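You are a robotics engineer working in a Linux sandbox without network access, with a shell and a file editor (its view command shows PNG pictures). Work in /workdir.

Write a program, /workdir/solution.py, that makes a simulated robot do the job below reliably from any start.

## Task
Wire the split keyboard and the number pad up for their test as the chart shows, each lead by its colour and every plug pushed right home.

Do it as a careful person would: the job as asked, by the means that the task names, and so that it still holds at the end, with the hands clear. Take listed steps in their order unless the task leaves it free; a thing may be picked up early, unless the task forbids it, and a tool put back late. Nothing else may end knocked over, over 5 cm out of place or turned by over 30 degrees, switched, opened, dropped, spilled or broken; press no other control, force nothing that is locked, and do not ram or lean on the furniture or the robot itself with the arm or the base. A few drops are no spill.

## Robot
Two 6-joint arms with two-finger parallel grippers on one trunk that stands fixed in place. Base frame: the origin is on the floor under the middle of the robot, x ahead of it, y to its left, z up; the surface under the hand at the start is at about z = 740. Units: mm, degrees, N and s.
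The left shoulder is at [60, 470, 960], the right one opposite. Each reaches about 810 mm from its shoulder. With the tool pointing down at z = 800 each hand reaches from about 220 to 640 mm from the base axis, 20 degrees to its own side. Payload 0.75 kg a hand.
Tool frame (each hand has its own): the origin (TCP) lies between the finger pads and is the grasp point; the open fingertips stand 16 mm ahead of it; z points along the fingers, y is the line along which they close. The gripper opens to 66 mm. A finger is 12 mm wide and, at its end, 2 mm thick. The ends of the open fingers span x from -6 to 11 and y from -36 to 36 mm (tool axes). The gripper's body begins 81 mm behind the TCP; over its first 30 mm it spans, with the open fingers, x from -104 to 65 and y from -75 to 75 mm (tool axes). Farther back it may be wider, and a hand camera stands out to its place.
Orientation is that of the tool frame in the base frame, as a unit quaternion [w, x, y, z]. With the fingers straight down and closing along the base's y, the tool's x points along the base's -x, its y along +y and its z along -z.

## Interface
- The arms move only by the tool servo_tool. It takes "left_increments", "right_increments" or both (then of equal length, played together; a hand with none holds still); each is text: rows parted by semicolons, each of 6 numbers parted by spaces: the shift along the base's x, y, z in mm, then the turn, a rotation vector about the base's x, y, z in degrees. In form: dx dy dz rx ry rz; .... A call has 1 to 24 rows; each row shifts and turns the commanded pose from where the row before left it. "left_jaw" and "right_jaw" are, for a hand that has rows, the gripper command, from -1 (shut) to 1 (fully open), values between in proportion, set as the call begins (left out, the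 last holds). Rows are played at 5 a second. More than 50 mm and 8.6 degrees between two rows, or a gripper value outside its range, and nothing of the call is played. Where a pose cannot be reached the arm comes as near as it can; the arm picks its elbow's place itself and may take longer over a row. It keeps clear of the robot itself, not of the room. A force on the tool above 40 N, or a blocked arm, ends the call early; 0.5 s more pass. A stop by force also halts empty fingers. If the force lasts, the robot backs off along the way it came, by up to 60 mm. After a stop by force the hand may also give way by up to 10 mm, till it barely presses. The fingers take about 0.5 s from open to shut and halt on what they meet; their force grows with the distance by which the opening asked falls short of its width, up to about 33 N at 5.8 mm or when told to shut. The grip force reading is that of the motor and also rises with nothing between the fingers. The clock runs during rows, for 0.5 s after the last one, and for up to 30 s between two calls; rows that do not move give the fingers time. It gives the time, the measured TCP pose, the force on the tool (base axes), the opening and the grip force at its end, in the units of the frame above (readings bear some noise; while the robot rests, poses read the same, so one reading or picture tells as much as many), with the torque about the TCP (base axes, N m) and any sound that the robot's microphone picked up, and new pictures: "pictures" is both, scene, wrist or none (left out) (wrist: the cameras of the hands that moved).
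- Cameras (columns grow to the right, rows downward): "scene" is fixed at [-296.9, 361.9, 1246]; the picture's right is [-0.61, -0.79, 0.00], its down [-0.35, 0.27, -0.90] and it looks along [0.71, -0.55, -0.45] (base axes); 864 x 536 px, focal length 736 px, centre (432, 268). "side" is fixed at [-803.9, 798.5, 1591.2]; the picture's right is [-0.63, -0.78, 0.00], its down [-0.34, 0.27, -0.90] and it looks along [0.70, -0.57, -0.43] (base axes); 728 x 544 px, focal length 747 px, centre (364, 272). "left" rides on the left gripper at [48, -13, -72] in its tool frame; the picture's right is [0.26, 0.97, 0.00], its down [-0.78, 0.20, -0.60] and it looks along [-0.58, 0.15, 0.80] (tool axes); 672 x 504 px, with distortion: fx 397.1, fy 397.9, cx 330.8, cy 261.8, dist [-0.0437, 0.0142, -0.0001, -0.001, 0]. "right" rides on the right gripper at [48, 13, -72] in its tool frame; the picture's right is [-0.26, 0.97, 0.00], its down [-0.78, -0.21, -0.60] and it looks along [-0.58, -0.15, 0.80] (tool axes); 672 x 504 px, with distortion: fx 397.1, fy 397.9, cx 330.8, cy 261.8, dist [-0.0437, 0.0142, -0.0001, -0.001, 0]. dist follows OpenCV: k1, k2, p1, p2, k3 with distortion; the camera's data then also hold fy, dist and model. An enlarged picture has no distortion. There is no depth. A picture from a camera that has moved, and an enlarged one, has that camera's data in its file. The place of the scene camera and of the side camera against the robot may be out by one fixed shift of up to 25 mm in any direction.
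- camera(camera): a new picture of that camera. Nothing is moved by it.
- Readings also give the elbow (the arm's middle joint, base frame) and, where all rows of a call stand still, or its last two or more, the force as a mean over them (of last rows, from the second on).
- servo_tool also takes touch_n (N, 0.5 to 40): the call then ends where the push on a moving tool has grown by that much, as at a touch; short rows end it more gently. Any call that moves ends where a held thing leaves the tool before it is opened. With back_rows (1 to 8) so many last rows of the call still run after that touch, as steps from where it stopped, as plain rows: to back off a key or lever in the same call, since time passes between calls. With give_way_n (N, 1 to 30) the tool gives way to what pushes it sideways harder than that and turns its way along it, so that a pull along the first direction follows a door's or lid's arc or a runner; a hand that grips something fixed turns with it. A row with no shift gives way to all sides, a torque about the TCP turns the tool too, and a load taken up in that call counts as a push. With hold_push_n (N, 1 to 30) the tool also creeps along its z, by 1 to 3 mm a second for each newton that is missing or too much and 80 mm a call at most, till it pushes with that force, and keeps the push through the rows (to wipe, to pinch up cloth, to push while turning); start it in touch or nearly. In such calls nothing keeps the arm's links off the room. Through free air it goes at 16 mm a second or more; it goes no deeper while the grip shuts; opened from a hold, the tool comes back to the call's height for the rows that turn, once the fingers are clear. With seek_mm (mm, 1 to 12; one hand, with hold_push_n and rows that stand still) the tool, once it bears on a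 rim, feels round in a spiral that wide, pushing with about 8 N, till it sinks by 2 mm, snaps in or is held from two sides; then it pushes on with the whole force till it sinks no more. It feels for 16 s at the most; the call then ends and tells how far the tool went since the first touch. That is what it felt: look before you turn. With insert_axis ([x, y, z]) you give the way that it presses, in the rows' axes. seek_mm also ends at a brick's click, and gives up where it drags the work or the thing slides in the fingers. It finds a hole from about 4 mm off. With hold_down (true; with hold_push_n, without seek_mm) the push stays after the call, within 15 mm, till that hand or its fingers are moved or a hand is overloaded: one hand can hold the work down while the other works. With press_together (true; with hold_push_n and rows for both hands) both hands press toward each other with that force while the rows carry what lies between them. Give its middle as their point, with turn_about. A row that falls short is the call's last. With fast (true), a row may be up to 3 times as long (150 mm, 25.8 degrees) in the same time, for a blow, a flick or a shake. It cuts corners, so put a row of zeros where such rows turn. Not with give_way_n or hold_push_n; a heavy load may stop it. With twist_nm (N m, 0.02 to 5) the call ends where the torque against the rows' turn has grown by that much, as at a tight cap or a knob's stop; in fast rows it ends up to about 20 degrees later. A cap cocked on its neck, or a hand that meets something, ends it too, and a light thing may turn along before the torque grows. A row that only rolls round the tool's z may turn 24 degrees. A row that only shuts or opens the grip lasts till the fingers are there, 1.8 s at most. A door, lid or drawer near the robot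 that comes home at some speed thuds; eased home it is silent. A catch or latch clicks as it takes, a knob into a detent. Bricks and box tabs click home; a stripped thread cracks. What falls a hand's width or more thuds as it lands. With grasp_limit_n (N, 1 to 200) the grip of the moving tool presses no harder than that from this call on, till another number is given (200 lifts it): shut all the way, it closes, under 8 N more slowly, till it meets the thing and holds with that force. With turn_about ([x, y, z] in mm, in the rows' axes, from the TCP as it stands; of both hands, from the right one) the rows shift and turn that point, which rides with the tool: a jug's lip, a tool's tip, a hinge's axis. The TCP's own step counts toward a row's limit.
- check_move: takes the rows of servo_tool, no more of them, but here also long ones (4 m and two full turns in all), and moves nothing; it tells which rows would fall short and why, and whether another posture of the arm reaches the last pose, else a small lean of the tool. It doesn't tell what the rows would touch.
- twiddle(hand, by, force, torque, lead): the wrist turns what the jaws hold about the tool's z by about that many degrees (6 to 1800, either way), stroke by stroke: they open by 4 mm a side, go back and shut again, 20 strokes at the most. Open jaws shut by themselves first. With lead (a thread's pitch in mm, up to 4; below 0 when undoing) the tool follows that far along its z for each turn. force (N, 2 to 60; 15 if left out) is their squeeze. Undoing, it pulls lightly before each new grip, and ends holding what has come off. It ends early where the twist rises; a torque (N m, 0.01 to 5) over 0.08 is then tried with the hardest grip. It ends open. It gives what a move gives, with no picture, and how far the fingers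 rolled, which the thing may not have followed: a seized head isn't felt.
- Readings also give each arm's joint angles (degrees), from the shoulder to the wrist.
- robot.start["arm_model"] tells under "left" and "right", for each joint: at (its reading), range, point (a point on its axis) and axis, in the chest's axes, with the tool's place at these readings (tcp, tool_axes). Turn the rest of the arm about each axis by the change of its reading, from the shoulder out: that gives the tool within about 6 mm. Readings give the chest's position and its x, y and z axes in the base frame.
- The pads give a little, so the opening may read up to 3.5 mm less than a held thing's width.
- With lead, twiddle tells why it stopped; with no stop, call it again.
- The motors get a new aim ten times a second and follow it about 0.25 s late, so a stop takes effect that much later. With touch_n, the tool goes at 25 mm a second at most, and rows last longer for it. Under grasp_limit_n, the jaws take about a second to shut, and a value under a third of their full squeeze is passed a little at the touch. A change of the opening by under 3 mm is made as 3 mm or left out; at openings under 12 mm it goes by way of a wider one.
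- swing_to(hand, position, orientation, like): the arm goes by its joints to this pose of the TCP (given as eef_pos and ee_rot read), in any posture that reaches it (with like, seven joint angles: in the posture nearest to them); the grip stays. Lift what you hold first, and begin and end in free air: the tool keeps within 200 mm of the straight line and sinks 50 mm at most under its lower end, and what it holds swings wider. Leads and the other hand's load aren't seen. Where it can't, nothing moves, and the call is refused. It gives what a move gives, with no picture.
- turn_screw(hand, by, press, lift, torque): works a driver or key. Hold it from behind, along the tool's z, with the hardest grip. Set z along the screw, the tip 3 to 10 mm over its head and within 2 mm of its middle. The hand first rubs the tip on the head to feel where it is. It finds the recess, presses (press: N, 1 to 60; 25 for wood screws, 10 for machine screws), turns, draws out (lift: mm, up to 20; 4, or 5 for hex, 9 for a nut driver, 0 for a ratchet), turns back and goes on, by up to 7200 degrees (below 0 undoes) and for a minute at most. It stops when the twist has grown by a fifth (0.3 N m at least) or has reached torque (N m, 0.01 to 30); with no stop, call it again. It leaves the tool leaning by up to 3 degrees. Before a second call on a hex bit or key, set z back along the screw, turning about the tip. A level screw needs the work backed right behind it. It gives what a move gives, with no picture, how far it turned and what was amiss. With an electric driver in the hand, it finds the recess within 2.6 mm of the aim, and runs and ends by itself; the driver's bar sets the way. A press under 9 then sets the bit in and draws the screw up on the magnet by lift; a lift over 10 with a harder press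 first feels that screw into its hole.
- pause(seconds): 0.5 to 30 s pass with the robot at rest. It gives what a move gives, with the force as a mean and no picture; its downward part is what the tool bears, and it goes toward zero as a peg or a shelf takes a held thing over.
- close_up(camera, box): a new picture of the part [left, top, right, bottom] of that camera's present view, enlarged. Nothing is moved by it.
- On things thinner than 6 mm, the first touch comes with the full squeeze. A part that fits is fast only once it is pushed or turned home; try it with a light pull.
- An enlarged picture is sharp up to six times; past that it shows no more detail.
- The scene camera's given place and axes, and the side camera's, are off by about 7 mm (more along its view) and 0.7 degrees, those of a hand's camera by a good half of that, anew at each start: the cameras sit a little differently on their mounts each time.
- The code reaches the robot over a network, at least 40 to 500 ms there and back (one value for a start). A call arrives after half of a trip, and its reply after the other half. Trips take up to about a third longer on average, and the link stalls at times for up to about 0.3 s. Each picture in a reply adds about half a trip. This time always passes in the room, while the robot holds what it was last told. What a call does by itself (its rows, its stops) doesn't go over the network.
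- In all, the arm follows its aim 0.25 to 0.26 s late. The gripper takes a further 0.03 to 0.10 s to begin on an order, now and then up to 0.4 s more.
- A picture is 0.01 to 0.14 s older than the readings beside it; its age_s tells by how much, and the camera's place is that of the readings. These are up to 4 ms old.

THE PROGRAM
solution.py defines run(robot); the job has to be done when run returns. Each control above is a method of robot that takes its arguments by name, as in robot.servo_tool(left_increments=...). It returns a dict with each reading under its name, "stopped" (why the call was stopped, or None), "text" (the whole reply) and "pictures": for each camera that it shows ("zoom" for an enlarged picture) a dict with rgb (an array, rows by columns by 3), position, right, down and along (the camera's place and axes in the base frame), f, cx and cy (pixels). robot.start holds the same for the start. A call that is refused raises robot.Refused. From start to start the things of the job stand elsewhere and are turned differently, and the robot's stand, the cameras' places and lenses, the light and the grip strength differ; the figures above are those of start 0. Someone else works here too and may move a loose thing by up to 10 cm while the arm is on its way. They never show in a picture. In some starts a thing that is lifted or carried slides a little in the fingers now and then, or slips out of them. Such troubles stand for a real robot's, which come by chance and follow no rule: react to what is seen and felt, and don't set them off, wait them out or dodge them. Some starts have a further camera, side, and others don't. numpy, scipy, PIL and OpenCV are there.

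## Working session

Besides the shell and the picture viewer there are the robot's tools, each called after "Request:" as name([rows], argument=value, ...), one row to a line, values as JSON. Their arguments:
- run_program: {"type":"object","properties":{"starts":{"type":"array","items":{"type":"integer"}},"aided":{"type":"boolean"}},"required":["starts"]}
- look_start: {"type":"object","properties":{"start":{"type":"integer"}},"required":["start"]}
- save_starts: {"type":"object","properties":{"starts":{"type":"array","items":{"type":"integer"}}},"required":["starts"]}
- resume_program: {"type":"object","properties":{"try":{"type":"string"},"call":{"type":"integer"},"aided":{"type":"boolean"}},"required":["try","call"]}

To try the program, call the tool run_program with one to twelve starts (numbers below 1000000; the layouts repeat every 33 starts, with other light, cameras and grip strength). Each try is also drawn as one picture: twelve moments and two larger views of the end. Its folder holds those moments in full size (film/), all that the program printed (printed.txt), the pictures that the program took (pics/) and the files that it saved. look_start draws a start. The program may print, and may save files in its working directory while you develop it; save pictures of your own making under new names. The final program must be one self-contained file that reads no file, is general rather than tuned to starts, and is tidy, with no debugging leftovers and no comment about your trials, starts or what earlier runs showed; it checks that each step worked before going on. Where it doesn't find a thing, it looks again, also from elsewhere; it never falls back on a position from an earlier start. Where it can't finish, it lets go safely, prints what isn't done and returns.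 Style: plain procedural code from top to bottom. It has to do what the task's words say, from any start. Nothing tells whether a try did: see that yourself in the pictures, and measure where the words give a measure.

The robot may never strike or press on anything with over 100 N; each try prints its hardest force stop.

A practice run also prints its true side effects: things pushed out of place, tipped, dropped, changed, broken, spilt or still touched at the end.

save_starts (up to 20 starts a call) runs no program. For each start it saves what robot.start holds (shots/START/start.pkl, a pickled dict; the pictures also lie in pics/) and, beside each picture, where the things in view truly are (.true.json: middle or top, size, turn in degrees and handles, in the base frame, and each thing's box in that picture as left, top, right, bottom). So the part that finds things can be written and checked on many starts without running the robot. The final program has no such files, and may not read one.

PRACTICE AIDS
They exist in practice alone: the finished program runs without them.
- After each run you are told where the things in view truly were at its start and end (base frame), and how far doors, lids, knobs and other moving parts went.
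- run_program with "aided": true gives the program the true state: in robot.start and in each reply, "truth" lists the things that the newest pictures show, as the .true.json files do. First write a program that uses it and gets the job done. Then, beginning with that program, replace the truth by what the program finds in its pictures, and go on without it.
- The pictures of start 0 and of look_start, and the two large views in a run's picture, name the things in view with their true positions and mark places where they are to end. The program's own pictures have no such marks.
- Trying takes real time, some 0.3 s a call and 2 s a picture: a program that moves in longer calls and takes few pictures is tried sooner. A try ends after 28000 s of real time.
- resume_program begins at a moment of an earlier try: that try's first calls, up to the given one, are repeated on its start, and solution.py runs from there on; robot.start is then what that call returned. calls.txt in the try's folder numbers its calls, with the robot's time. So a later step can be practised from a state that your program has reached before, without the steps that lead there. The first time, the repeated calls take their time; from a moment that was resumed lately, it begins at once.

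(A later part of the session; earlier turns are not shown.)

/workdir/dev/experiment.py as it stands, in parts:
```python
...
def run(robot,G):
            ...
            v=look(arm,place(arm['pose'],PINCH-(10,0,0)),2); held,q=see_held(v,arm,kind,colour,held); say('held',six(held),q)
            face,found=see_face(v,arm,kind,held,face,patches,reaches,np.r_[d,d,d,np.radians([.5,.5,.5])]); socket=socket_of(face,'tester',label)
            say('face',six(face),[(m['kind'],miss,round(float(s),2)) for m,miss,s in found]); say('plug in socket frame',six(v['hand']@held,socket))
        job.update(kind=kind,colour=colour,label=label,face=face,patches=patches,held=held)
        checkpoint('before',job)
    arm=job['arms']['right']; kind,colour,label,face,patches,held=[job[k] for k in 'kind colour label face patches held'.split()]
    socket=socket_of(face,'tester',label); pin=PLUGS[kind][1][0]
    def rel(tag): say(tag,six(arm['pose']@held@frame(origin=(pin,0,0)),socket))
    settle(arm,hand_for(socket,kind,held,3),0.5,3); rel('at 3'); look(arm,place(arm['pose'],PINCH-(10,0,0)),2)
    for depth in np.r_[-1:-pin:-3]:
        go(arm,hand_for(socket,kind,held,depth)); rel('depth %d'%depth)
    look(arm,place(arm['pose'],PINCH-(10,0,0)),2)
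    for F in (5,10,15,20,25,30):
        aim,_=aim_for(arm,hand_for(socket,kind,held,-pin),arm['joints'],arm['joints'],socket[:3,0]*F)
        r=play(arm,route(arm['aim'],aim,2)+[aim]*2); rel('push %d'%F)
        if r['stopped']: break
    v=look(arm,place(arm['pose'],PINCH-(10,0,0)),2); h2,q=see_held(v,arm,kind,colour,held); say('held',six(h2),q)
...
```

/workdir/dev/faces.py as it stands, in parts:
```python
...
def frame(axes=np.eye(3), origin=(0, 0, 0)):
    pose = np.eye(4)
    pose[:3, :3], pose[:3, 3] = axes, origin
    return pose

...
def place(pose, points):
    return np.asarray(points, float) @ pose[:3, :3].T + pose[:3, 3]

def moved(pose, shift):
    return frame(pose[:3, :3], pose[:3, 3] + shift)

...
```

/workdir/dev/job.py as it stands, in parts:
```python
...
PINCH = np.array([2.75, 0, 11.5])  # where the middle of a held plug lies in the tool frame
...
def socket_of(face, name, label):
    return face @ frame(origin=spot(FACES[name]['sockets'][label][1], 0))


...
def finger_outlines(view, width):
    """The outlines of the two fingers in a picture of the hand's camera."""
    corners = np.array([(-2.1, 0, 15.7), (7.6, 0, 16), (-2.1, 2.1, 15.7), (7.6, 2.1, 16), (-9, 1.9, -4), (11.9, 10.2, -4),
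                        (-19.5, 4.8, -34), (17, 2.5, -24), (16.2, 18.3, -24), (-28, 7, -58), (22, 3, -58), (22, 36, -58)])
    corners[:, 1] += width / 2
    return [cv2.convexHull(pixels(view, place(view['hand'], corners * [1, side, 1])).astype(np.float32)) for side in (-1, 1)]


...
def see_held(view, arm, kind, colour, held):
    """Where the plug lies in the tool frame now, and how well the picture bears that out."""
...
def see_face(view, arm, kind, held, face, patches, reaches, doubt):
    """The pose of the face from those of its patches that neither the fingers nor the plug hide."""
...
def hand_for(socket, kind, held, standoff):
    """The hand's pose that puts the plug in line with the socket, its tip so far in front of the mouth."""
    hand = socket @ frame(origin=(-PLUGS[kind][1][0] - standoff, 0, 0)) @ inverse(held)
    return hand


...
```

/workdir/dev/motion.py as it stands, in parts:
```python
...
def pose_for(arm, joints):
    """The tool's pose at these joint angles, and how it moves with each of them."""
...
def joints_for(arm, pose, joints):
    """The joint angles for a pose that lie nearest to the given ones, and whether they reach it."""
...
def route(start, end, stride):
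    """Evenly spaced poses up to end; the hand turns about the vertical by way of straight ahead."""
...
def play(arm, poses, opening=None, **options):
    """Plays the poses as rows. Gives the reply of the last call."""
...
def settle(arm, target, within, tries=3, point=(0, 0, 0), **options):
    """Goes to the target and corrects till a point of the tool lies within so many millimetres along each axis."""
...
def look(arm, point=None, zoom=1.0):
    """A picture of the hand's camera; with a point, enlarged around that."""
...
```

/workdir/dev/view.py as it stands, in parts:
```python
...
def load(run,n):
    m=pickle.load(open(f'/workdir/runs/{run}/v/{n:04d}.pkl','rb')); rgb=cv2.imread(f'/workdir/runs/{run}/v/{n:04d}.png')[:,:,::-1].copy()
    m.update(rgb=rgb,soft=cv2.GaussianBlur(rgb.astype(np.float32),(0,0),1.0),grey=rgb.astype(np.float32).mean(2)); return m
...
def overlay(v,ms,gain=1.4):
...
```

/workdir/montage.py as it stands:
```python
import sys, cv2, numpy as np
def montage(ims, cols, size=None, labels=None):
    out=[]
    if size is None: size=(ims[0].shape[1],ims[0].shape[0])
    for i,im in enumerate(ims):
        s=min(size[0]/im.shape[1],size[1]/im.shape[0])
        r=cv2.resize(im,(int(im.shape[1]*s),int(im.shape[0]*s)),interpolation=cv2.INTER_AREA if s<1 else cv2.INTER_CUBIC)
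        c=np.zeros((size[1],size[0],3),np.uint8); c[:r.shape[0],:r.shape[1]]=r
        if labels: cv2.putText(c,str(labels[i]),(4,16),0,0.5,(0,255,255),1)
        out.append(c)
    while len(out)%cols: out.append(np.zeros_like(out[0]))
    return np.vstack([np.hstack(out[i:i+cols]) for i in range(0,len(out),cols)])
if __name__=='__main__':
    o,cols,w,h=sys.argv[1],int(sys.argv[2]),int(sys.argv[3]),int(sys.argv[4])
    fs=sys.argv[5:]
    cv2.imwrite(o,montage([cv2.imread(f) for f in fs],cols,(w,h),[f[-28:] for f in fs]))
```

View /workdir/tmp/m.png

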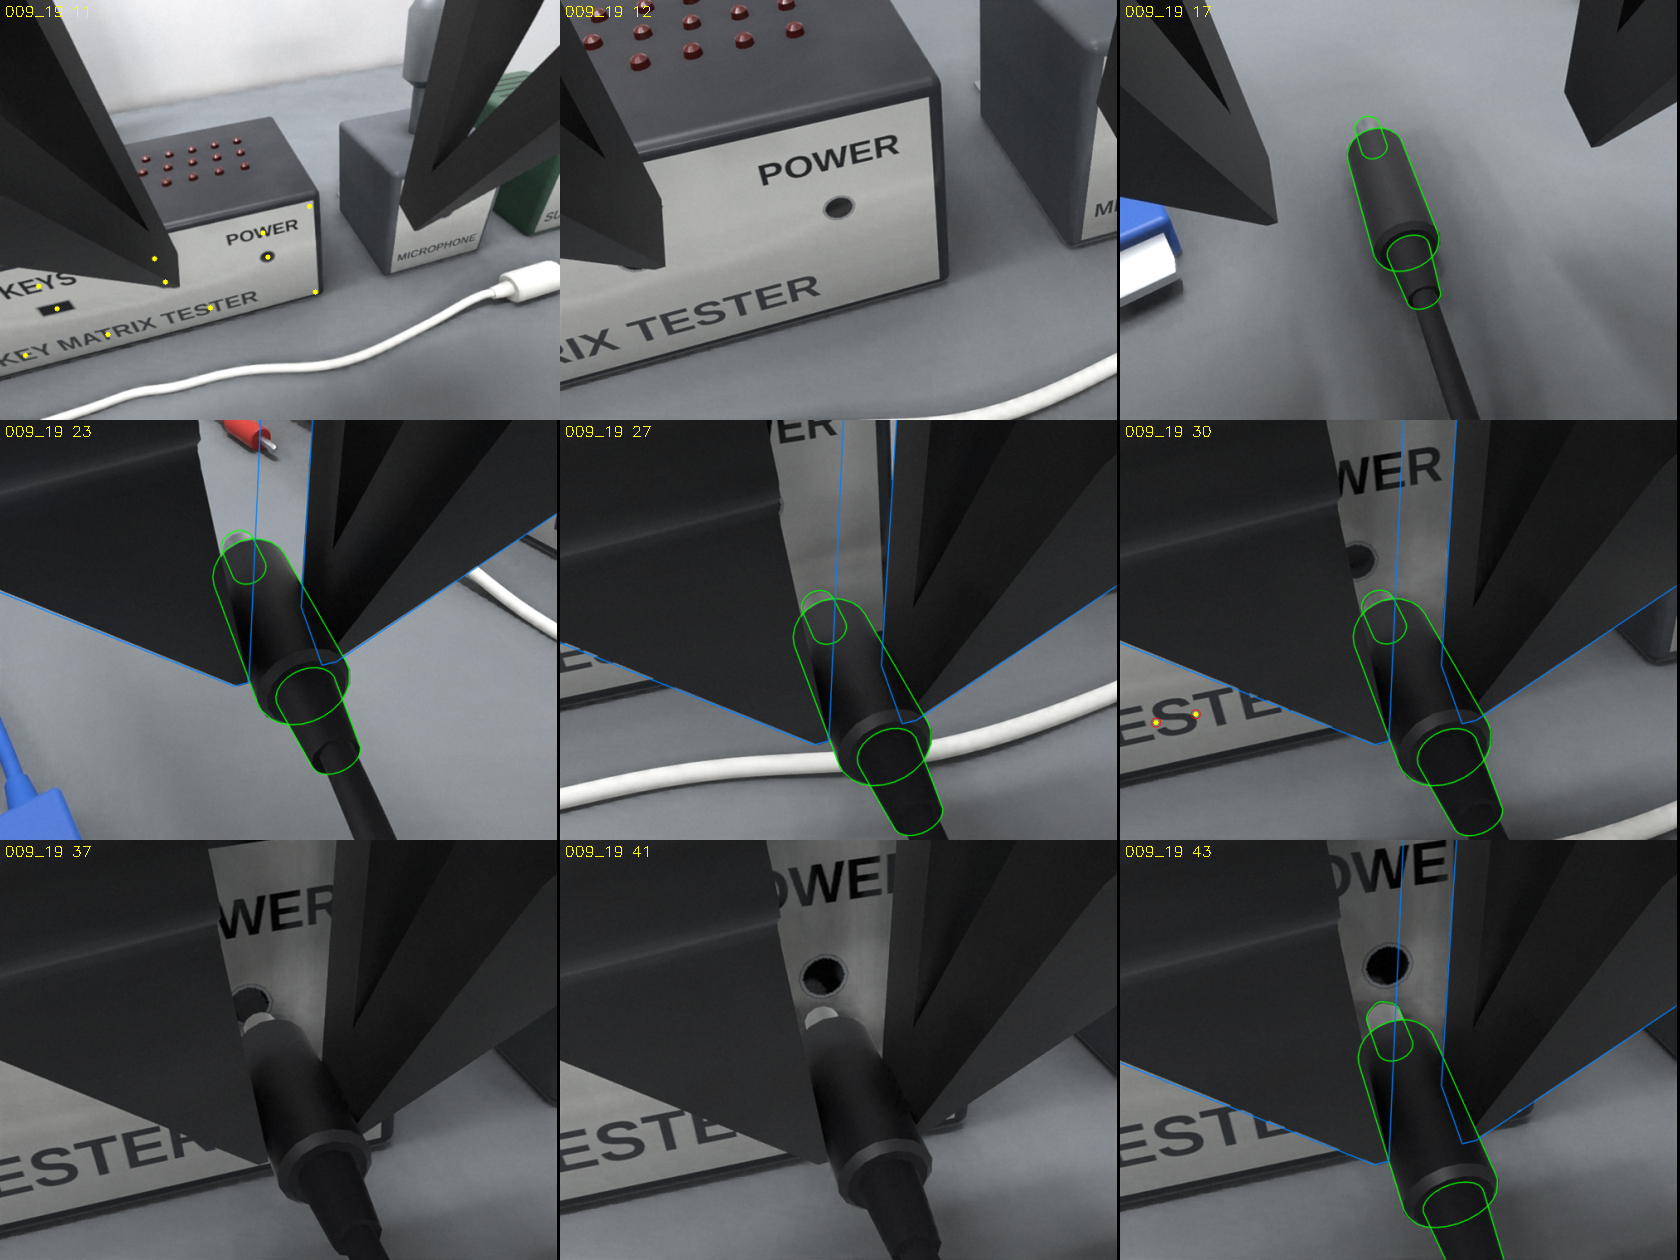

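```bash
cd /workdir; sed -n '/near plug/,$p' runs/009_start26/out.txt | cut -c1-170 | grep -v "^held" | head -50
```

```text
near plug [ 298.53 -115.55  745.34   -2.2     2.36  -98.5 ] 0.83
    #18 r 2 at [299.9 -96.8 769.9] aim [ 3.08  0.58 -4.18] F [-1.  1.  3.] w 30.00 {'right_jaw': -0.09090909090909094} t27/31
    #19 r 2 at [303.9 -98.  770.6] aim [ 4.69  3.76 -0.67] F [-5. -9.  2.] w 30.00 {'right_jaw': -0.09090909090909094} t28/32
    #20 r 5 at [301.5 -96.5 761.2] aim [-2.85  2.15 -8.84] F [2. 2. 8.] w 30.10  t30/34
down [-0.22  0.11 -3.33  0.05  0.57  0.18]
    #21 r 4 at [306.7 -97.8 761.2] aim [-8.05  3.45 -8.84] F [4. 3. 8.] w 15.10 {'right_jaw': -1.0} t32/39
gripped 15.10 [ -12.68   -5.42   21.05   -1.51 -161.16   -4.6 ]
    #22 r 5 at [300.6 -97.4 817.2] aim [ 1.75  8.95 10.84] F [ 1. -0. -4.] w 15.10  t34/43
    #24 r 18 at [ 410.5 -162.4  797.1] aim [ 5.17  3.04 -1.97] F [-6. -5.  2.] w 15.00  t39/52
    #25 r 2 at [ 409.9 -165.2  790.4] aim [ 2.08  5.69 -2.45] F [-5. -6.  2.] w 15.00  t40/54
    #26 r 2 at [ 412.8 -163.4  791.2] aim [ 2.02  6.36 -2.34] F [-4. -6.  3.] w 15.00  t41/56
face [ 474.62 -237.32  773.89    0.68    1.31    0.46] []
plug in socket frame [-41.26   0.16   0.09   0.32  -1.05  -0.21]
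    #28 r 2 at [ 430.4 -162.9  788.1] aim [ 4.57  2.5  -0.52] F [-7. -5.  3.] w 15.00  t43/59
    #29 r 2 at [ 431.5 -166.8  788.7] aim [0.81 6.16 7.69] F [ 7.  6. -5.] w 15.00  t44/61
face [ 476.11 -237.3   775.57    0.87    1.26    0.31] [('corner-11', array([-0., -0.]), 0.83)]
plug in socket frame [-24.84  -3.81  -3.74  -1.1    0.18   0.16]
    #31 r 2 at [ 433.5 -160.1  794.2] aim [ 8.38  6.47 11.06] F [-1.  2. -5.] w 15.00  t45/64
    #32 r 2 at [ 434.  -164.7  793. ] aim [-0.09 -1.94 -6.05] F [0. 1. 2.] w 15.00  t47/67
face [ 476.13 -237.49  775.57    0.84    1.25    0.3 ] [('corner-11', array([ 0., -0.]), 1.0)]
plug in socket frame [-22.3   -1.73   0.36  -0.42  -0.1   -0.02]
CHECKPOINT 33 before
    #34 r 2 at [ 442.3 -160.8  791.3] aim [ 5.96  0.6  -0.96] F [-6. -3.  2.] w 15.00  t48/70
    #35 r 2 at [ 442.9 -162.9  790.2] aim [ 7.37 -1.29  7.82] F [ 6.  8. -5.] w 15.00  t49/71
    #36 r 2 at [ 443.1 -162.3  791.3] aim [12.29  2.16 13.09] F [-3. -0. -6.] w 15.00  t50/72
at 3 [-4.3   1.15 -0.78  0.08  0.28 -0.36]
    #38 r 2 at [ 443.1 -162.   791. ] aim [14.81 -1.98  2.58] F [-13.  -6.   5.] w 15.00  t52/75
depth -1 [-4.36  1.75 -1.2  -0.04  0.5   0.32]
    #39 r 2 at [ 443.2 -160.8  788.7] aim [23.01 -5.55  5.65] F [-21.  -9.   7.] w 15.00  t53/77
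depth -4 [-4.27  3.05 -3.63 -0.35  0.72  0.74]
    #40 r 2 at [ 443.6 -160.1  788. ] aim [33.7  -9.73  9.48] F [-30. -12.   8.] w 14.80  t54/78
depth -7 [-4.    3.44 -4.63 -0.87  1.31  0.43]
    #42 r 16 at [ 444.3 -159.4  785.9] aim [ 55.78 -19.87  19.92] F [-36. -10.   9.] w 14.80  t59/85
push 5 [-3.25  4.04 -6.73 -0.72  1.32  0.22]
    #43 r 13 at [ 443.6 -158.6  785.9] aim [0. 0. 0.] F [-0.  1.  1.] w 14.80  stops so far: 1, the hardest at 40 N stopped in row 2 (right hand): the force on the tool p
push 10 [-3.95  4.89 -6.75 -0.61  1.32  0.24]
    #45 r 2 at [ 444.2 -157.2  783.9] aim [ 33.17 -11.09  11.46] F [-30. -13.   9.] w 14.80  stops so far: 1, the hardest at 40 N t61/90
    #46 r 3 at [ 463.  -159.1  791. ] aim [14.37 -9.19  4.36] F [-16.  -6.   5.] w 34.90 {'right_jaw': 0.06060606060606055} stops so far: 1, the hardest at 40 N t63/92
    #48 r 3 at [ 469.1 -166.   848.5] aim [ 1.01 -1.67  9.24] F [ 5.  6. -4.] w 34.80  stops so far: 1, the hardest at 40 N t65/94
```

```bash
cd /workdir; python3 - <<'E'
s=open('dev/job.py').read()
s=s.replace("(-19.5, 4.8, -34), (17, 2.5, -24), (16.2, 18.3, -24), (-28, 7, -58), (22, 3, -58), (22, 36, -58)])","(-19.5, 4.8, -34), (16, 3.4, -24), (16.2, 18.3, -24), (-28, 7, -58), (20, 7, -50), (22, 36, -58)])")
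open('dev/job.py','w').write(s)
E
cat > dev/a1.py <<'E'
from view import *
ims=[]
for run,ns in (('009_start19',(27,30,33,37,41)),('009_start26',(27,30,33,37,41))):
    job,_=pickle.load(open(f'/workdir/runs/{run}/cp_0033_before.pkl','rb')); arm=job['arms']['right']; kind=job['kind']
    for n in ns:
        v=load(run,n); arm['width']=v['width']
        held,q=see_held(v,arm,kind,job['colour'],job['held'])
        face,found=see_face(v,arm,kind,held,job['face'],job['patches'],(4,2,1,1),np.r_[8,8,8,np.radians([.3,.3,.3])])
        tip=six(v['hand']@held@frame(origin=(PLUGS[kind][1][0],0,0)),socket_of(face,'tester',job['label']))
        print(n,six(held)[:3],'%.2f'%q,six(face)[:3],'tip',tip[:3],[m['kind'] for m,_,_ in found], np.abs([x for _,x,_ in found]).max() if found else 0)
        if n in(30,41): ims.append(overlay(v,[(n,'plug',dict(kind=kind,pose=v['hand']@held,hidden=True)),(n,'face',dict(pose=face,centres=[m['centre'] for m,_,_ in found]))]))
cv2.imwrite('/workdir/tmp/m.png',montage(ims,2,(500,375)))
E
cd tmp; python3 ../dev/a1.py
```

```text
27 [-10.87   0.26  16.67] 0.89 [ 473.77 -224.35  777.12] tip [-36.04  -2.65  -2.21] [] 0
30 [-10.97   0.22  16.77] 0.89 [ 472.15 -224.66  777.79] tip [-11.16  -1.04  -1.94] ['POWER', 'POWER', 'TESTER', 'TESTER'] 0.013207629408494626
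33 [-10.95   0.23  16.73] 0.88 [ 472.33 -224.64  778.27] tip [-11.08   2.27  -0.47] ['POWER', 'TESTER', 'TESTER'] 0.019482464020114776
37 [-11.03   0.19  16.84] 0.87 [ 472.25 -224.95  777.67] tip [-2.38 -0.65 -1.74] ['POWER', 'TESTER', 'TESTER', 'TESTER'] 0.01742724230480519
41 [-10.84  -0.05  15.76] 0.89 [ 472.33 -225.04  777.69] tip [-1.79  1.65 -5.72] ['POWER', 'POWER', 'TESTER', 'TESTER'] 0.014674195482067276
27 [-13.93  -0.35  20.28] 0.79 [ 476.23 -237.74  775.93] tip [-34.1    0.43  -2.02] ['PAD'] 0.0003548034727334226
30 [-13.61  -0.27  20.01] 0.79 [ 476.27 -237.65  775.94] tip [-16.28  -3.41  -4.08] ['PAD'] 0.0003687886480836511
33 [-13.85  -0.3   20.2 ] 0.79 [ 475.53 -237.58  776.1 ] tip [-12.71  -1.63  -0.14] ['PAD', 'corner-11'] 0.014213192586510104
37 [-13.33  -0.21  19.8 ] 0.86 [ 475.24 -237.59  776.15] tip [-4.34  0.84 -1.61] ['PAD', 'PAD', 'corner-11'] 0.042811645649948105
41 [-13.31  -0.23  19.18] 0.84 [ 475.58 -237.36  776.11] tip [-4.11  2.99 -4.96] ['PAD', 'PAD'] 0.010262789457087251
```

View /workdir/tmp/m.png

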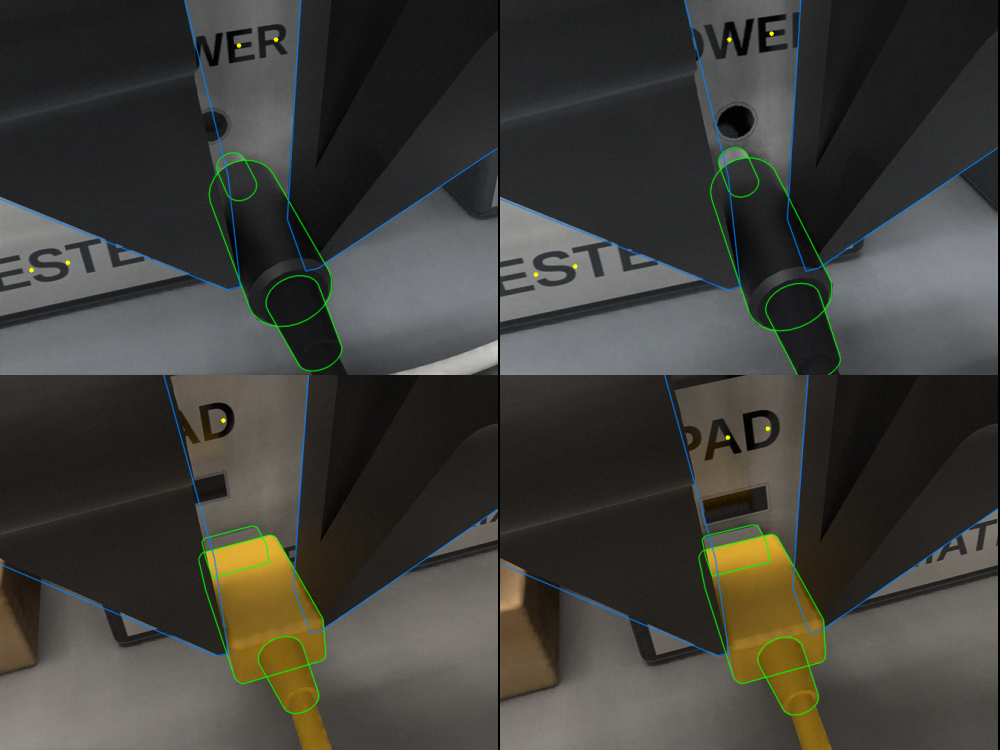

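```bash
cd /workdir; echo "/workdir/runs/009_start19/cp_0033_before.pkl /workdir/runs/009_start26/cp_0033_before.pkl" > tmp/resume.txt
python3 - <<'E'
s=open('dev/experiment.py').read()
a=s.index("    settle(arm,hand_for(socket,kind,held,3)")
s=s[:a]+"""    socket=socket@frame(origin=(-4.2,0,2.4))
    def pic(): look(arm,place(arm['pose'],PINCH-(10,0,0)),2)
    go(arm,hand_for(socket,kind,held,3)); rel('at 3'); pic()
    r=play(arm,[arm['aim']]*3,hold_push_n=20,seek_mm=4,insert_axis=[float(x) for x in socket[:3,0]]); rel('seek')
    v=look(arm,place(arm['pose'],PINCH-(10,0,0)),2); h2,q=see_held(v,arm,kind,colour,held); say('held',six(h2),q)
    r=play(arm,[arm['aim']]*10,hold_push_n=30,insert_axis=[float(x) for x in socket[:3,0]]); rel('push')
    v=look(arm,place(arm['pose'],PINCH-(10,0,0)),2); h2,q=see_held(v,arm,kind,colour,held); say('held',six(h2),q)
    play(arm,route(arm['aim'],arm['pose'],10)); play(arm,[arm['aim']]*3,35); pic()
    go(arm,moved(arm['pose'],(-20,0,50))); look(arm,socket[:3,3],3)
"""
open('dev/experiment.py','w').write(s)
E
```

```text
(no output)
```

Request:
resume_program(try="009_start19", call=33, aided=true)

```text
start 19: the program ran to its end; ended at 54 s after 11 calls; force stops 1, the hardest at 40 N; side effects: none; picture: runs/010_start19/film.png
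truly, at the start (base frame, mm): red test lead middle [439.0, 130.0, 743.0]; red small jack plug middle [441.0, 284.0, 745.0], turned -1.0 degrees; red small jack plug middle [438.0, -24.0, 745.0], turned 180.0 degrees; blue test lead middle [292.0, 52.0, 742.0]; blue narrow usb plug middle [280.0, 292.0, 744.0], turned 3.0 degrees; blue wide usb plug middle [303.0, -189.0, 745.0], turned -177.0 degrees; yellow test lead middle [375.0, 132.0, 743.0]; yellow narrow usb plug middle [387.0, 297.0, 744.0], turned -4.0 degrees; yellow wide usb plug middle [362.0, -34.0, 745.0], turned 176.0 degrees; white test lead middle [438.0, -275.0, 743.0]; white large jack plug middle [441.0, -108.0, 747.0], turned -1.0 degrees; white large jack plug middle [438.0, -442.0, 747.0], turned 180.0 degrees; black test lead middle [303.0, -387.0, 743.0]; black power plug middle [349.0, -217.0, 746.0], turned -15.0 degrees; black power plug middle [257.0, -558.0, 746.0], turned 165.0 degrees; left keyboard half middle [522.0, 75.0, 786.0], turned 90.0 degrees
truly, at the end (base frame, mm): red test lead middle [439.0, 130.0, 743.0]; red small jack plug middle [441.0, 284.0, 745.0], turned -1.0 degrees; red small jack plug middle [438.0, -24.0, 745.0], turned 180.0 degrees; blue test lead middle [292.0, 52.0, 742.0]; blue narrow usb plug middle [280.0, 292.0, 744.0], turned 3.0 degrees; blue wide usb plug middle [303.0, -189.0, 745.0], turned -177.0 degrees; yellow test lead middle [375.0, 132.0, 743.0]; yellow narrow usb plug middle [387.0, 297.0, 744.0], turned -4.0 degrees; yellow wide usb plug middle [362.0, -34.0, 745.0], turned 176.0 degrees; white test lead middle [438.0, -275.0, 743.0]; white large jack plug middle [441.0, -108.0, 747.0], turned -1.0 degrees; white large jack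 plug middle [438.0, -442.0, 747.0], turned 180.0 degrees; black test lead middle [326.0, -396.0, 751.0]; black power plug middle [455.0, -302.0, 779.0], turned -89.0 degrees; black power plug middle [257.0, -552.0, 746.0], turned 166.0 degrees; number pad middle [517.0, -48.0, 786.0], turned 90.0 degrees
```

Request:
resume_program(try="009_start26", call=33, aided=true)

```text
start 26: the program ran to its end; ended at 74 s after 11 calls; force stops 1, the hardest at 40 N; side effects: none; picture: runs/011_start26/film.png
truly, at the start (base frame, mm): red test lead middle [383.0, 111.0, 743.0]; red small jack plug middle [422.0, 260.0, 745.0], turned -15.0 degrees; red small jack plug middle [345.0, -38.0, 745.0], turned 166.0 degrees; blue test lead middle [324.0, -86.0, 742.0]; blue narrow usb plug middle [381.0, 147.0, 744.0], turned -22.0 degrees; blue wide usb plug middle [288.0, -325.0, 745.0], turned 172.0 degrees; yellow test lead middle [330.0, 64.0, 743.0]; yellow narrow usb plug middle [355.0, 227.0, 744.0], turned -12.0 degrees; yellow wide usb plug middle [304.0, -100.0, 745.0], turned 171.0 degrees; white test lead middle [393.0, -307.0, 743.0]; white large jack plug middle [376.0, -140.0, 747.0], turned 6.0 degrees; white large jack plug middle [413.0, -472.0, 747.0], turned -174.0 degrees; black test lead middle [387.0, -415.0, 744.0]; black power plug middle [426.0, -242.0, 746.0], turned -13.0 degrees; black power plug middle [347.0, -587.0, 746.0], turned 167.0 degrees; left keyboard half middle [522.0, 75.0, 786.0], turned 90.0 degrees
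truly, at the end (base frame, mm): red test lead middle [383.0, 111.0, 743.0]; red small jack plug middle [422.0, 260.0, 745.0], turned -15.0 degrees; red small jack plug middle [345.0, -38.0, 746.0], turned 166.0 degrees; blue test lead middle [324.0, -88.0, 742.0]; blue narrow usb plug middle [380.0, 146.0, 744.0], turned -20.0 degrees; blue wide usb plug middle [288.0, -326.0, 745.0], turned 172.0 degrees; yellow test lead middle [346.0, -50.0, 748.0]; yellow narrow usb plug middle [326.0, 108.0, 744.0], turned -2.0 degrees; yellow wide usb plug middle [443.0, -161.0, 747.0], turned -109.0 degrees; white test lead middle [393.0, -307.0, 743.0]; white large jack plug middle [376.0, -140.0, 747.0], turned 6.0 degrees; white large jack plug middle [413.0, -472.0, 747.0], turned -174.0 degrees; black test lead middle [387.0, -415.0, 744.0]; black power plug middle [426.0, -242.0, 746.0], turned -13.0 degrees; black power plug middle [347.0, -587.0, 746.0], turned 167.0 degrees; number pad middle [522.0, -55.0, 786.0], turned 90.0 degrees
```

```bash
cd /workdir; cut -c1-600 runs/010_start19/out.txt runs/011_start26/out.txt | sed 's/{[^}]*}//'; python3 dev/view.py 010_19:35,37,39,44 011_26:35,37,39,42 4 330
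```

```text
RESUMED /workdir/runs/009_start19/cp_0033_before.pkl
    #34 r 2 at [ 440.2 -301.4  791. ] aim [ 5.77  1.43 -1.28] F [-6. -4.  2.] w 10.50  t42/43
at 3 [-5.31 -1.66 -1.67 -0.12  0.36 -0.09]
    #36 r 3 at [ 456.  -299.7  791.8] aim [0. 0. 0.] F [-15.  -5.   5.] w 10.50  the right tool went since the first touch: [9.7, 0.9, 1.0] heard: snap stopped in row 3 (right hand): it sank and bears again, or is held from two sides; the commanded pose is now the measured one t47/52
seek [ 9.97 -0.45 -2.12 -1.41  2.92  0.16]
held [ -11.27    0.1    15.19    0.17 -164.04   -1.35] 0.77
    #38 r 10 at [ 460.9 -299.9  785.9] aim [0. 0. 0.] F [-22.  -7.  11.] w 10.70  stops so far: 1, the hardest at 40 N stopped in row 8 (right hand): the force on the tool passed its limit at 40 N (the readings are from after the stop); the commanded pose is now the measured one t49/57
push [14.03 -0.84 -9.46 -2.92  6.19  0.5 ]
held [  -8.79   -0.33    8.67    1.93 -175.91   -2.32] 0.61
    #40 r 1 at [ 460.8 -300.   785.9] aim [0.1 0.1 0. ] F [1. 1. 5.] w 10.50  stops so far: 1, the hardest at 40 N t50/59
    #41 r 3 at [ 460.7 -299.9  785.8] aim [0.2 0.  0.1] F [1. 0. 0.] w 34.70  stops so far: 1, the hardest at 40 N t53/60
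    #43 r 3 at [ 444.8 -297.8  836.3] aim [-3.66  0.62  3.73] F [ 6.  5. -4.] w 34.70  stops so far: 1, the hardest at 40 N t54/62
RESUMED /workdir/runs/009_start26/cp_0033_before.pkl
    #34 r 2 at [ 438.5 -161.1  793.8] aim [ 5.62  0.9  -0.93] F [-6. -3.  2.] w 15.00  t48/52
at 3 [-4.75  2.5  -0.8   0.18  0.27 -0.23]
    #36 r 3 at [ 444.4 -157.2  793.5] aim [-0.28 -3.   -0.63] F [-16.  -3.   1.] w 14.80  the right tool went since the first touch: [1.2, 1.3, 1.4] t66/82
seek [ 0.18  6.91 -2.79 -0.68  3.83  1.34]
held [ -13.1    -0.14   18.13    1.05 -162.98   -2.17] 0.88
    #38 r 10 at [ 444.4 -155.9  792.7] aim [0. 0. 0.] F [-25.  -9.   2.] w 14.80  stops so far: 1, the hardest at 40 N stopped in row 4 (right hand): the force on the tool passed its limit at 40 N (the readings are from after the stop); the commanded pose is now the measured one t68/86
push [-0.17  8.04 -4.23 -1.9   5.09  1.73]
held [ -13.04   -0.25   17.3     1.88 -165.19   -1.73] 0.88
    #40 r 1 at [ 444.4 -155.7  792.4] aim [ 0.  -0.2  0.3] F [ 4.  3. -1.] w 14.80  stops so far: 1, the hardest at 40 N t69/88
    #41 r 3 at [ 444.  -155.4  792.3] aim [ 0.4 -0.5  0.4] F [ 1.  1. -0.] w 34.90  stops so far: 1, the hardest at 40 N t72/91
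    #43 r 3 at [ 426.9 -155.7  842.5] aim [-3.05  2.64  5.13] F [ 7.  6. -4.] w 34.90  stops so far: 1, the hardest at 40 N t74/93
```

View /workdir/tmp/m.png

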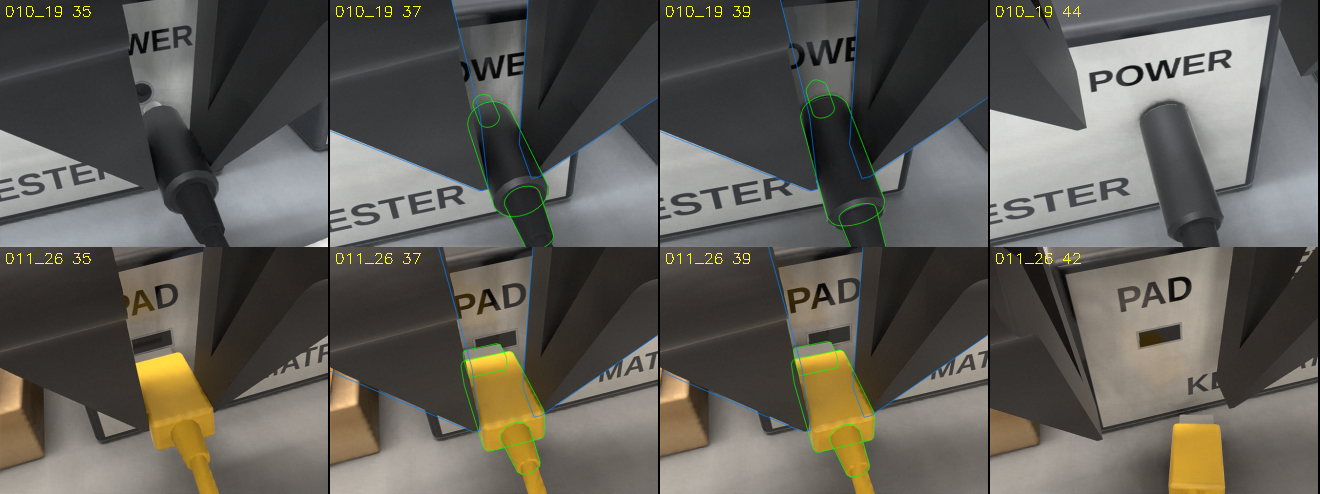

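```bash
cd /workdir; python3 - <<'E'
s=open('dev/experiment.py').read()
a=s.index("    socket=socket@frame(origin=(-4.2,0,2.4))")
s=s[:a]+"""    go(arm,hand_for(socket,kind,held,50)); T=hand_for(socket,kind,held,30); go(arm,T)
    q0=joints_for(arm,T,arm['joints'])[0]+arm['sag']
    rng=np.random.default_rng(1); log=[]
    def to(q,n,tag,via=None):
        qa=joints_for(arm,arm['aim'],arm['joints'])[0]; P=[]
        if via is not None: P=[pose_for(arm,via)[0]]*3; qa=via
        P+=[pose_for(arm,qa+(q-qa)*k/n)[0] for k in range(1,n+1)]
        r=play(arm,P+P[-1:]); log.append((tag,q,arm['joints'],np.radians(r['right_joint angles'])[JOINTS]))
        say(tag,'aim',np.degrees(q-q0),'lag',np.degrees(q-arm['joints']))
    d=np.radians([1.5,-2.5,2.5,2,2,2])
    for n in (1,4,12):
        for k in range(4): to(q0,n,'same%d'%n,q0+d)
        for k in range(5): to(q0+np.radians(rng.uniform(-.4,.4,6)),n,'var%d'%n,q0+d)
    for k in range(4): to(q0+np.radians(rng.uniform(-.4,.4,6)),4,'rev4',q0-d)
    for k in range(14): to(q0+d/abs(d)*np.radians(.5+0.1*k),1,'creep')
    for k in range(6):
        q=q0+np.radians(rng.uniform(-.4,.4,6)); P=[pose_for(arm,q+SLACK*a*(-1)**i)[0] for i,a in enumerate(np.linspace(1.2,0,16))]
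        play(arm,P+P[-1:]); say('dither',np.degrees(q-arm['joints']))
    say(pose_for(arm,q0)[1][:3]*np.pi/180)
"""
open('dev/experiment.py','w').write(s)
E
```

```text
(no output)
```

Request:
resume_program(try="009_start26", call=33)

```text
start 26: the program ran to its end; ended at 172 s after 53 calls; force stops 0; side effects: tr yellow lead b is still touched; picture: runs/012_start26/film.png
truly, at the start (base frame, mm): red test lead middle [383.0, 111.0, 743.0]; red small jack plug middle [422.0, 260.0, 745.0], turned -15.0 degrees; red small jack plug middle [345.0, -38.0, 745.0], turned 166.0 degrees; blue test lead middle [324.0, -86.0, 742.0]; blue narrow usb plug middle [381.0, 147.0, 744.0], turned -22.0 degrees; blue wide usb plug middle [288.0, -325.0, 745.0], turned 172.0 degrees; yellow test lead middle [330.0, 64.0, 743.0]; yellow narrow usb plug middle [355.0, 227.0, 744.0], turned -12.0 degrees; yellow wide usb plug middle [304.0, -100.0, 745.0], turned 171.0 degrees; white test lead middle [393.0, -307.0, 743.0]; white large jack plug middle [376.0, -140.0, 747.0], turned 6.0 degrees; white large jack plug middle [413.0, -472.0, 747.0], turned -174.0 degrees; black test lead middle [387.0, -415.0, 744.0]; black power plug middle [426.0, -242.0, 746.0], turned -13.0 degrees; black power plug middle [347.0, -587.0, 746.0], turned 167.0 degrees; left keyboard half middle [522.0, 75.0, 786.0], turned 90.0 degrees
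truly, at the end (base frame, mm): red test lead middle [383.0, 111.0, 743.0]; red small jack plug middle [422.0, 260.0, 745.0], turned -15.0 degrees; red small jack plug middle [345.0, -38.0, 745.0], turned 166.0 degrees; blue test lead middle [324.0, -88.0, 742.0]; blue narrow usb plug middle [380.0, 146.0, 744.0], turned -20.0 degrees; blue wide usb plug middle [288.0, -326.0, 745.0], turned 172.0 degrees; yellow test lead middle [334.0, -53.0, 752.0]; yellow narrow usb plug middle [326.0, 107.0, 744.0], turned -5.0 degrees; yellow wide usb plug middle [418.0, -157.0, 775.0], turned -90.0 degrees; white test lead middle [393.0, -307.0, 743.0]; white large jack plug middle [376.0, -140.0, 747.0], turned 6.0 degrees; white large jack plug middle [413.0, -472.0, 747.0], turned -174.0 degrees; black test lead middle [387.0, -415.0, 744.0]; black power plug middle [426.0, -242.0, 746.0], turned -13.0 degrees; black power plug middle [347.0, -587.0, 746.0], turned 167.0 degrees; number pad middle [522.0, -55.0, 786.0], turned 90.0 degrees
```

```bash
cd /workdir; grep -v '^    #' runs/012_start26/out.txt | sed 's/aim \[[^]]*\]//'
```

```text
RESUMED /workdir/runs/009_start26/cp_0033_before.pkl
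same1  lag [-0.31  0.65 -1.27  1.15  0.33 -1.37]
same1  lag [-0.24  0.67 -1.26  1.02  0.15 -1.17]
same1  lag [-0.31  0.88 -1.19  1.04 -0.05 -0.98]
same1  lag [-0.32  1.08 -1.24  0.51 -0.22 -0.66]
var1  lag [-0.4   1.09 -1.64  0.8   0.39 -1.34]
var1  lag [-0.63  0.96 -1.51  1.3   0.41 -1.51]
var1  lag [-0.57  0.9  -1.29  1.02  0.15 -1.27]
var1  lag [-0.44  1.01 -1.58  0.92  0.33 -1.42]
var1  lag [-0.5   0.72 -1.25  0.57  0.18 -0.8 ]
same4  lag [-0.75  0.81 -1.23  1.42 -0.16 -1.84]
same4  lag [-0.59  0.79 -1.2   0.81  0.13 -1.1 ]
same4  lag [-0.51  1.   -1.32  0.7   0.07 -0.81]
same4  lag [-0.47  0.91 -1.27  0.65 -0.05 -0.84]
var4  lag [-0.47  0.8  -1.04  0.73 -0.24 -0.92]
var4  lag [-0.61  0.77 -1.27  1.32  0.04 -1.85]
var4  lag [-0.5   0.86 -1.35  0.8   0.18 -1.36]
var4  lag [-0.43  0.75 -1.09  0.6   0.04 -0.82]
var4  lag [-0.55  0.77 -1.09  1.03 -0.14 -1.52]
same12  lag [-0.65  0.92 -1.41  1.36  0.23 -1.51]
same12  lag [-0.62  0.83 -1.    0.91 -0.07 -1.29]
same12  lag [-0.76  1.06 -1.27  1.34  0.09 -1.57]
same12  lag [-0.72  0.97 -1.23  1.13 -0.11 -1.69]
var12  lag [-0.62  0.98 -1.39  1.14  0.08 -1.55]
var12  lag [-0.58  1.   -1.19  0.87 -0.14 -1.11]
var12  lag [-0.67  1.   -1.05  0.94 -0.44 -0.99]
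var12  lag [-0.57  1.11 -1.38  0.83 -0.12 -1.15]
var12  lag [-0.55  0.84 -1.04  1.21 -0.29 -1.6 ]
rev4  lag [-0.02 -0.32 -0.77  1.73  0.31 -1.41]
rev4  lag [-0.04 -0.52 -0.31  1.6  -0.01 -1.03]
rev4  lag [ 0.16 -0.39 -0.58  1.52  0.36 -0.97]
rev4  lag [ 0.19 -0.55 -0.3   1.47 -0.05 -0.98]
creep  lag [ 0.14 -0.71 -0.19  1.34  0.11 -0.73]
creep  lag [ 0.05 -0.63 -0.23  1.53  0.14 -1.  ]
creep  lag [-0.05 -0.47 -0.56  1.8   0.13 -1.7 ]
creep  lag [ 0.06 -0.48 -0.47  1.85  0.16 -1.54]
creep  lag [ 0.17 -0.54 -0.4   0.61 -0.11 -0.78]
creep  lag [ 0.28 -0.36 -0.48  0.66 -0.1  -0.62]
creep  lag [ 0.15 -0.35 -0.54  0.93 -0.08 -0.64]
creep  lag [ 0.28 -0.3  -0.65  1.    0.15 -0.86]
creep  lag [ 0.13 -0.3  -0.74  1.24  0.29 -1.13]
creep  lag [ 0.   -0.18 -0.81  1.56  0.35 -1.31]
creep  lag [-0.07 -0.25 -0.67  1.38 -0.27 -1.07]
creep  lag [ 0.02 -0.35 -0.54  1.49 -0.21 -1.1 ]
creep  lag [ 0.05 -0.46 -0.43  1.12 -0.12 -1.28]
creep  lag [ 0.16 -0.42 -0.51  1.05 -0.03 -1.04]
dither [-0.28  0.48 -1.05  0.96  0.2  -1.14]
dither [-0.24  0.41 -1.2   1.08  0.43 -1.34]
dither [-0.4   0.28 -1.1   0.99  0.52 -0.87]
dither [-0.17  0.56 -1.    1.06 -0.29 -1.33]
dither [-0.44  0.5  -1.22  0.97  0.15 -1.11]
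dither [-0.37  0.24 -0.99  0.66 -0.15 -1.11]
[[-5.42 -2.07 -4.93 -1.47 -1.7  -0.  ]
 [ 6.29 -2.03 -4.85  0.97 -2.93 -0.  ]
 [ 0.   -8.28 -4.76 -0.39 -0.81 -0.  ]]
```

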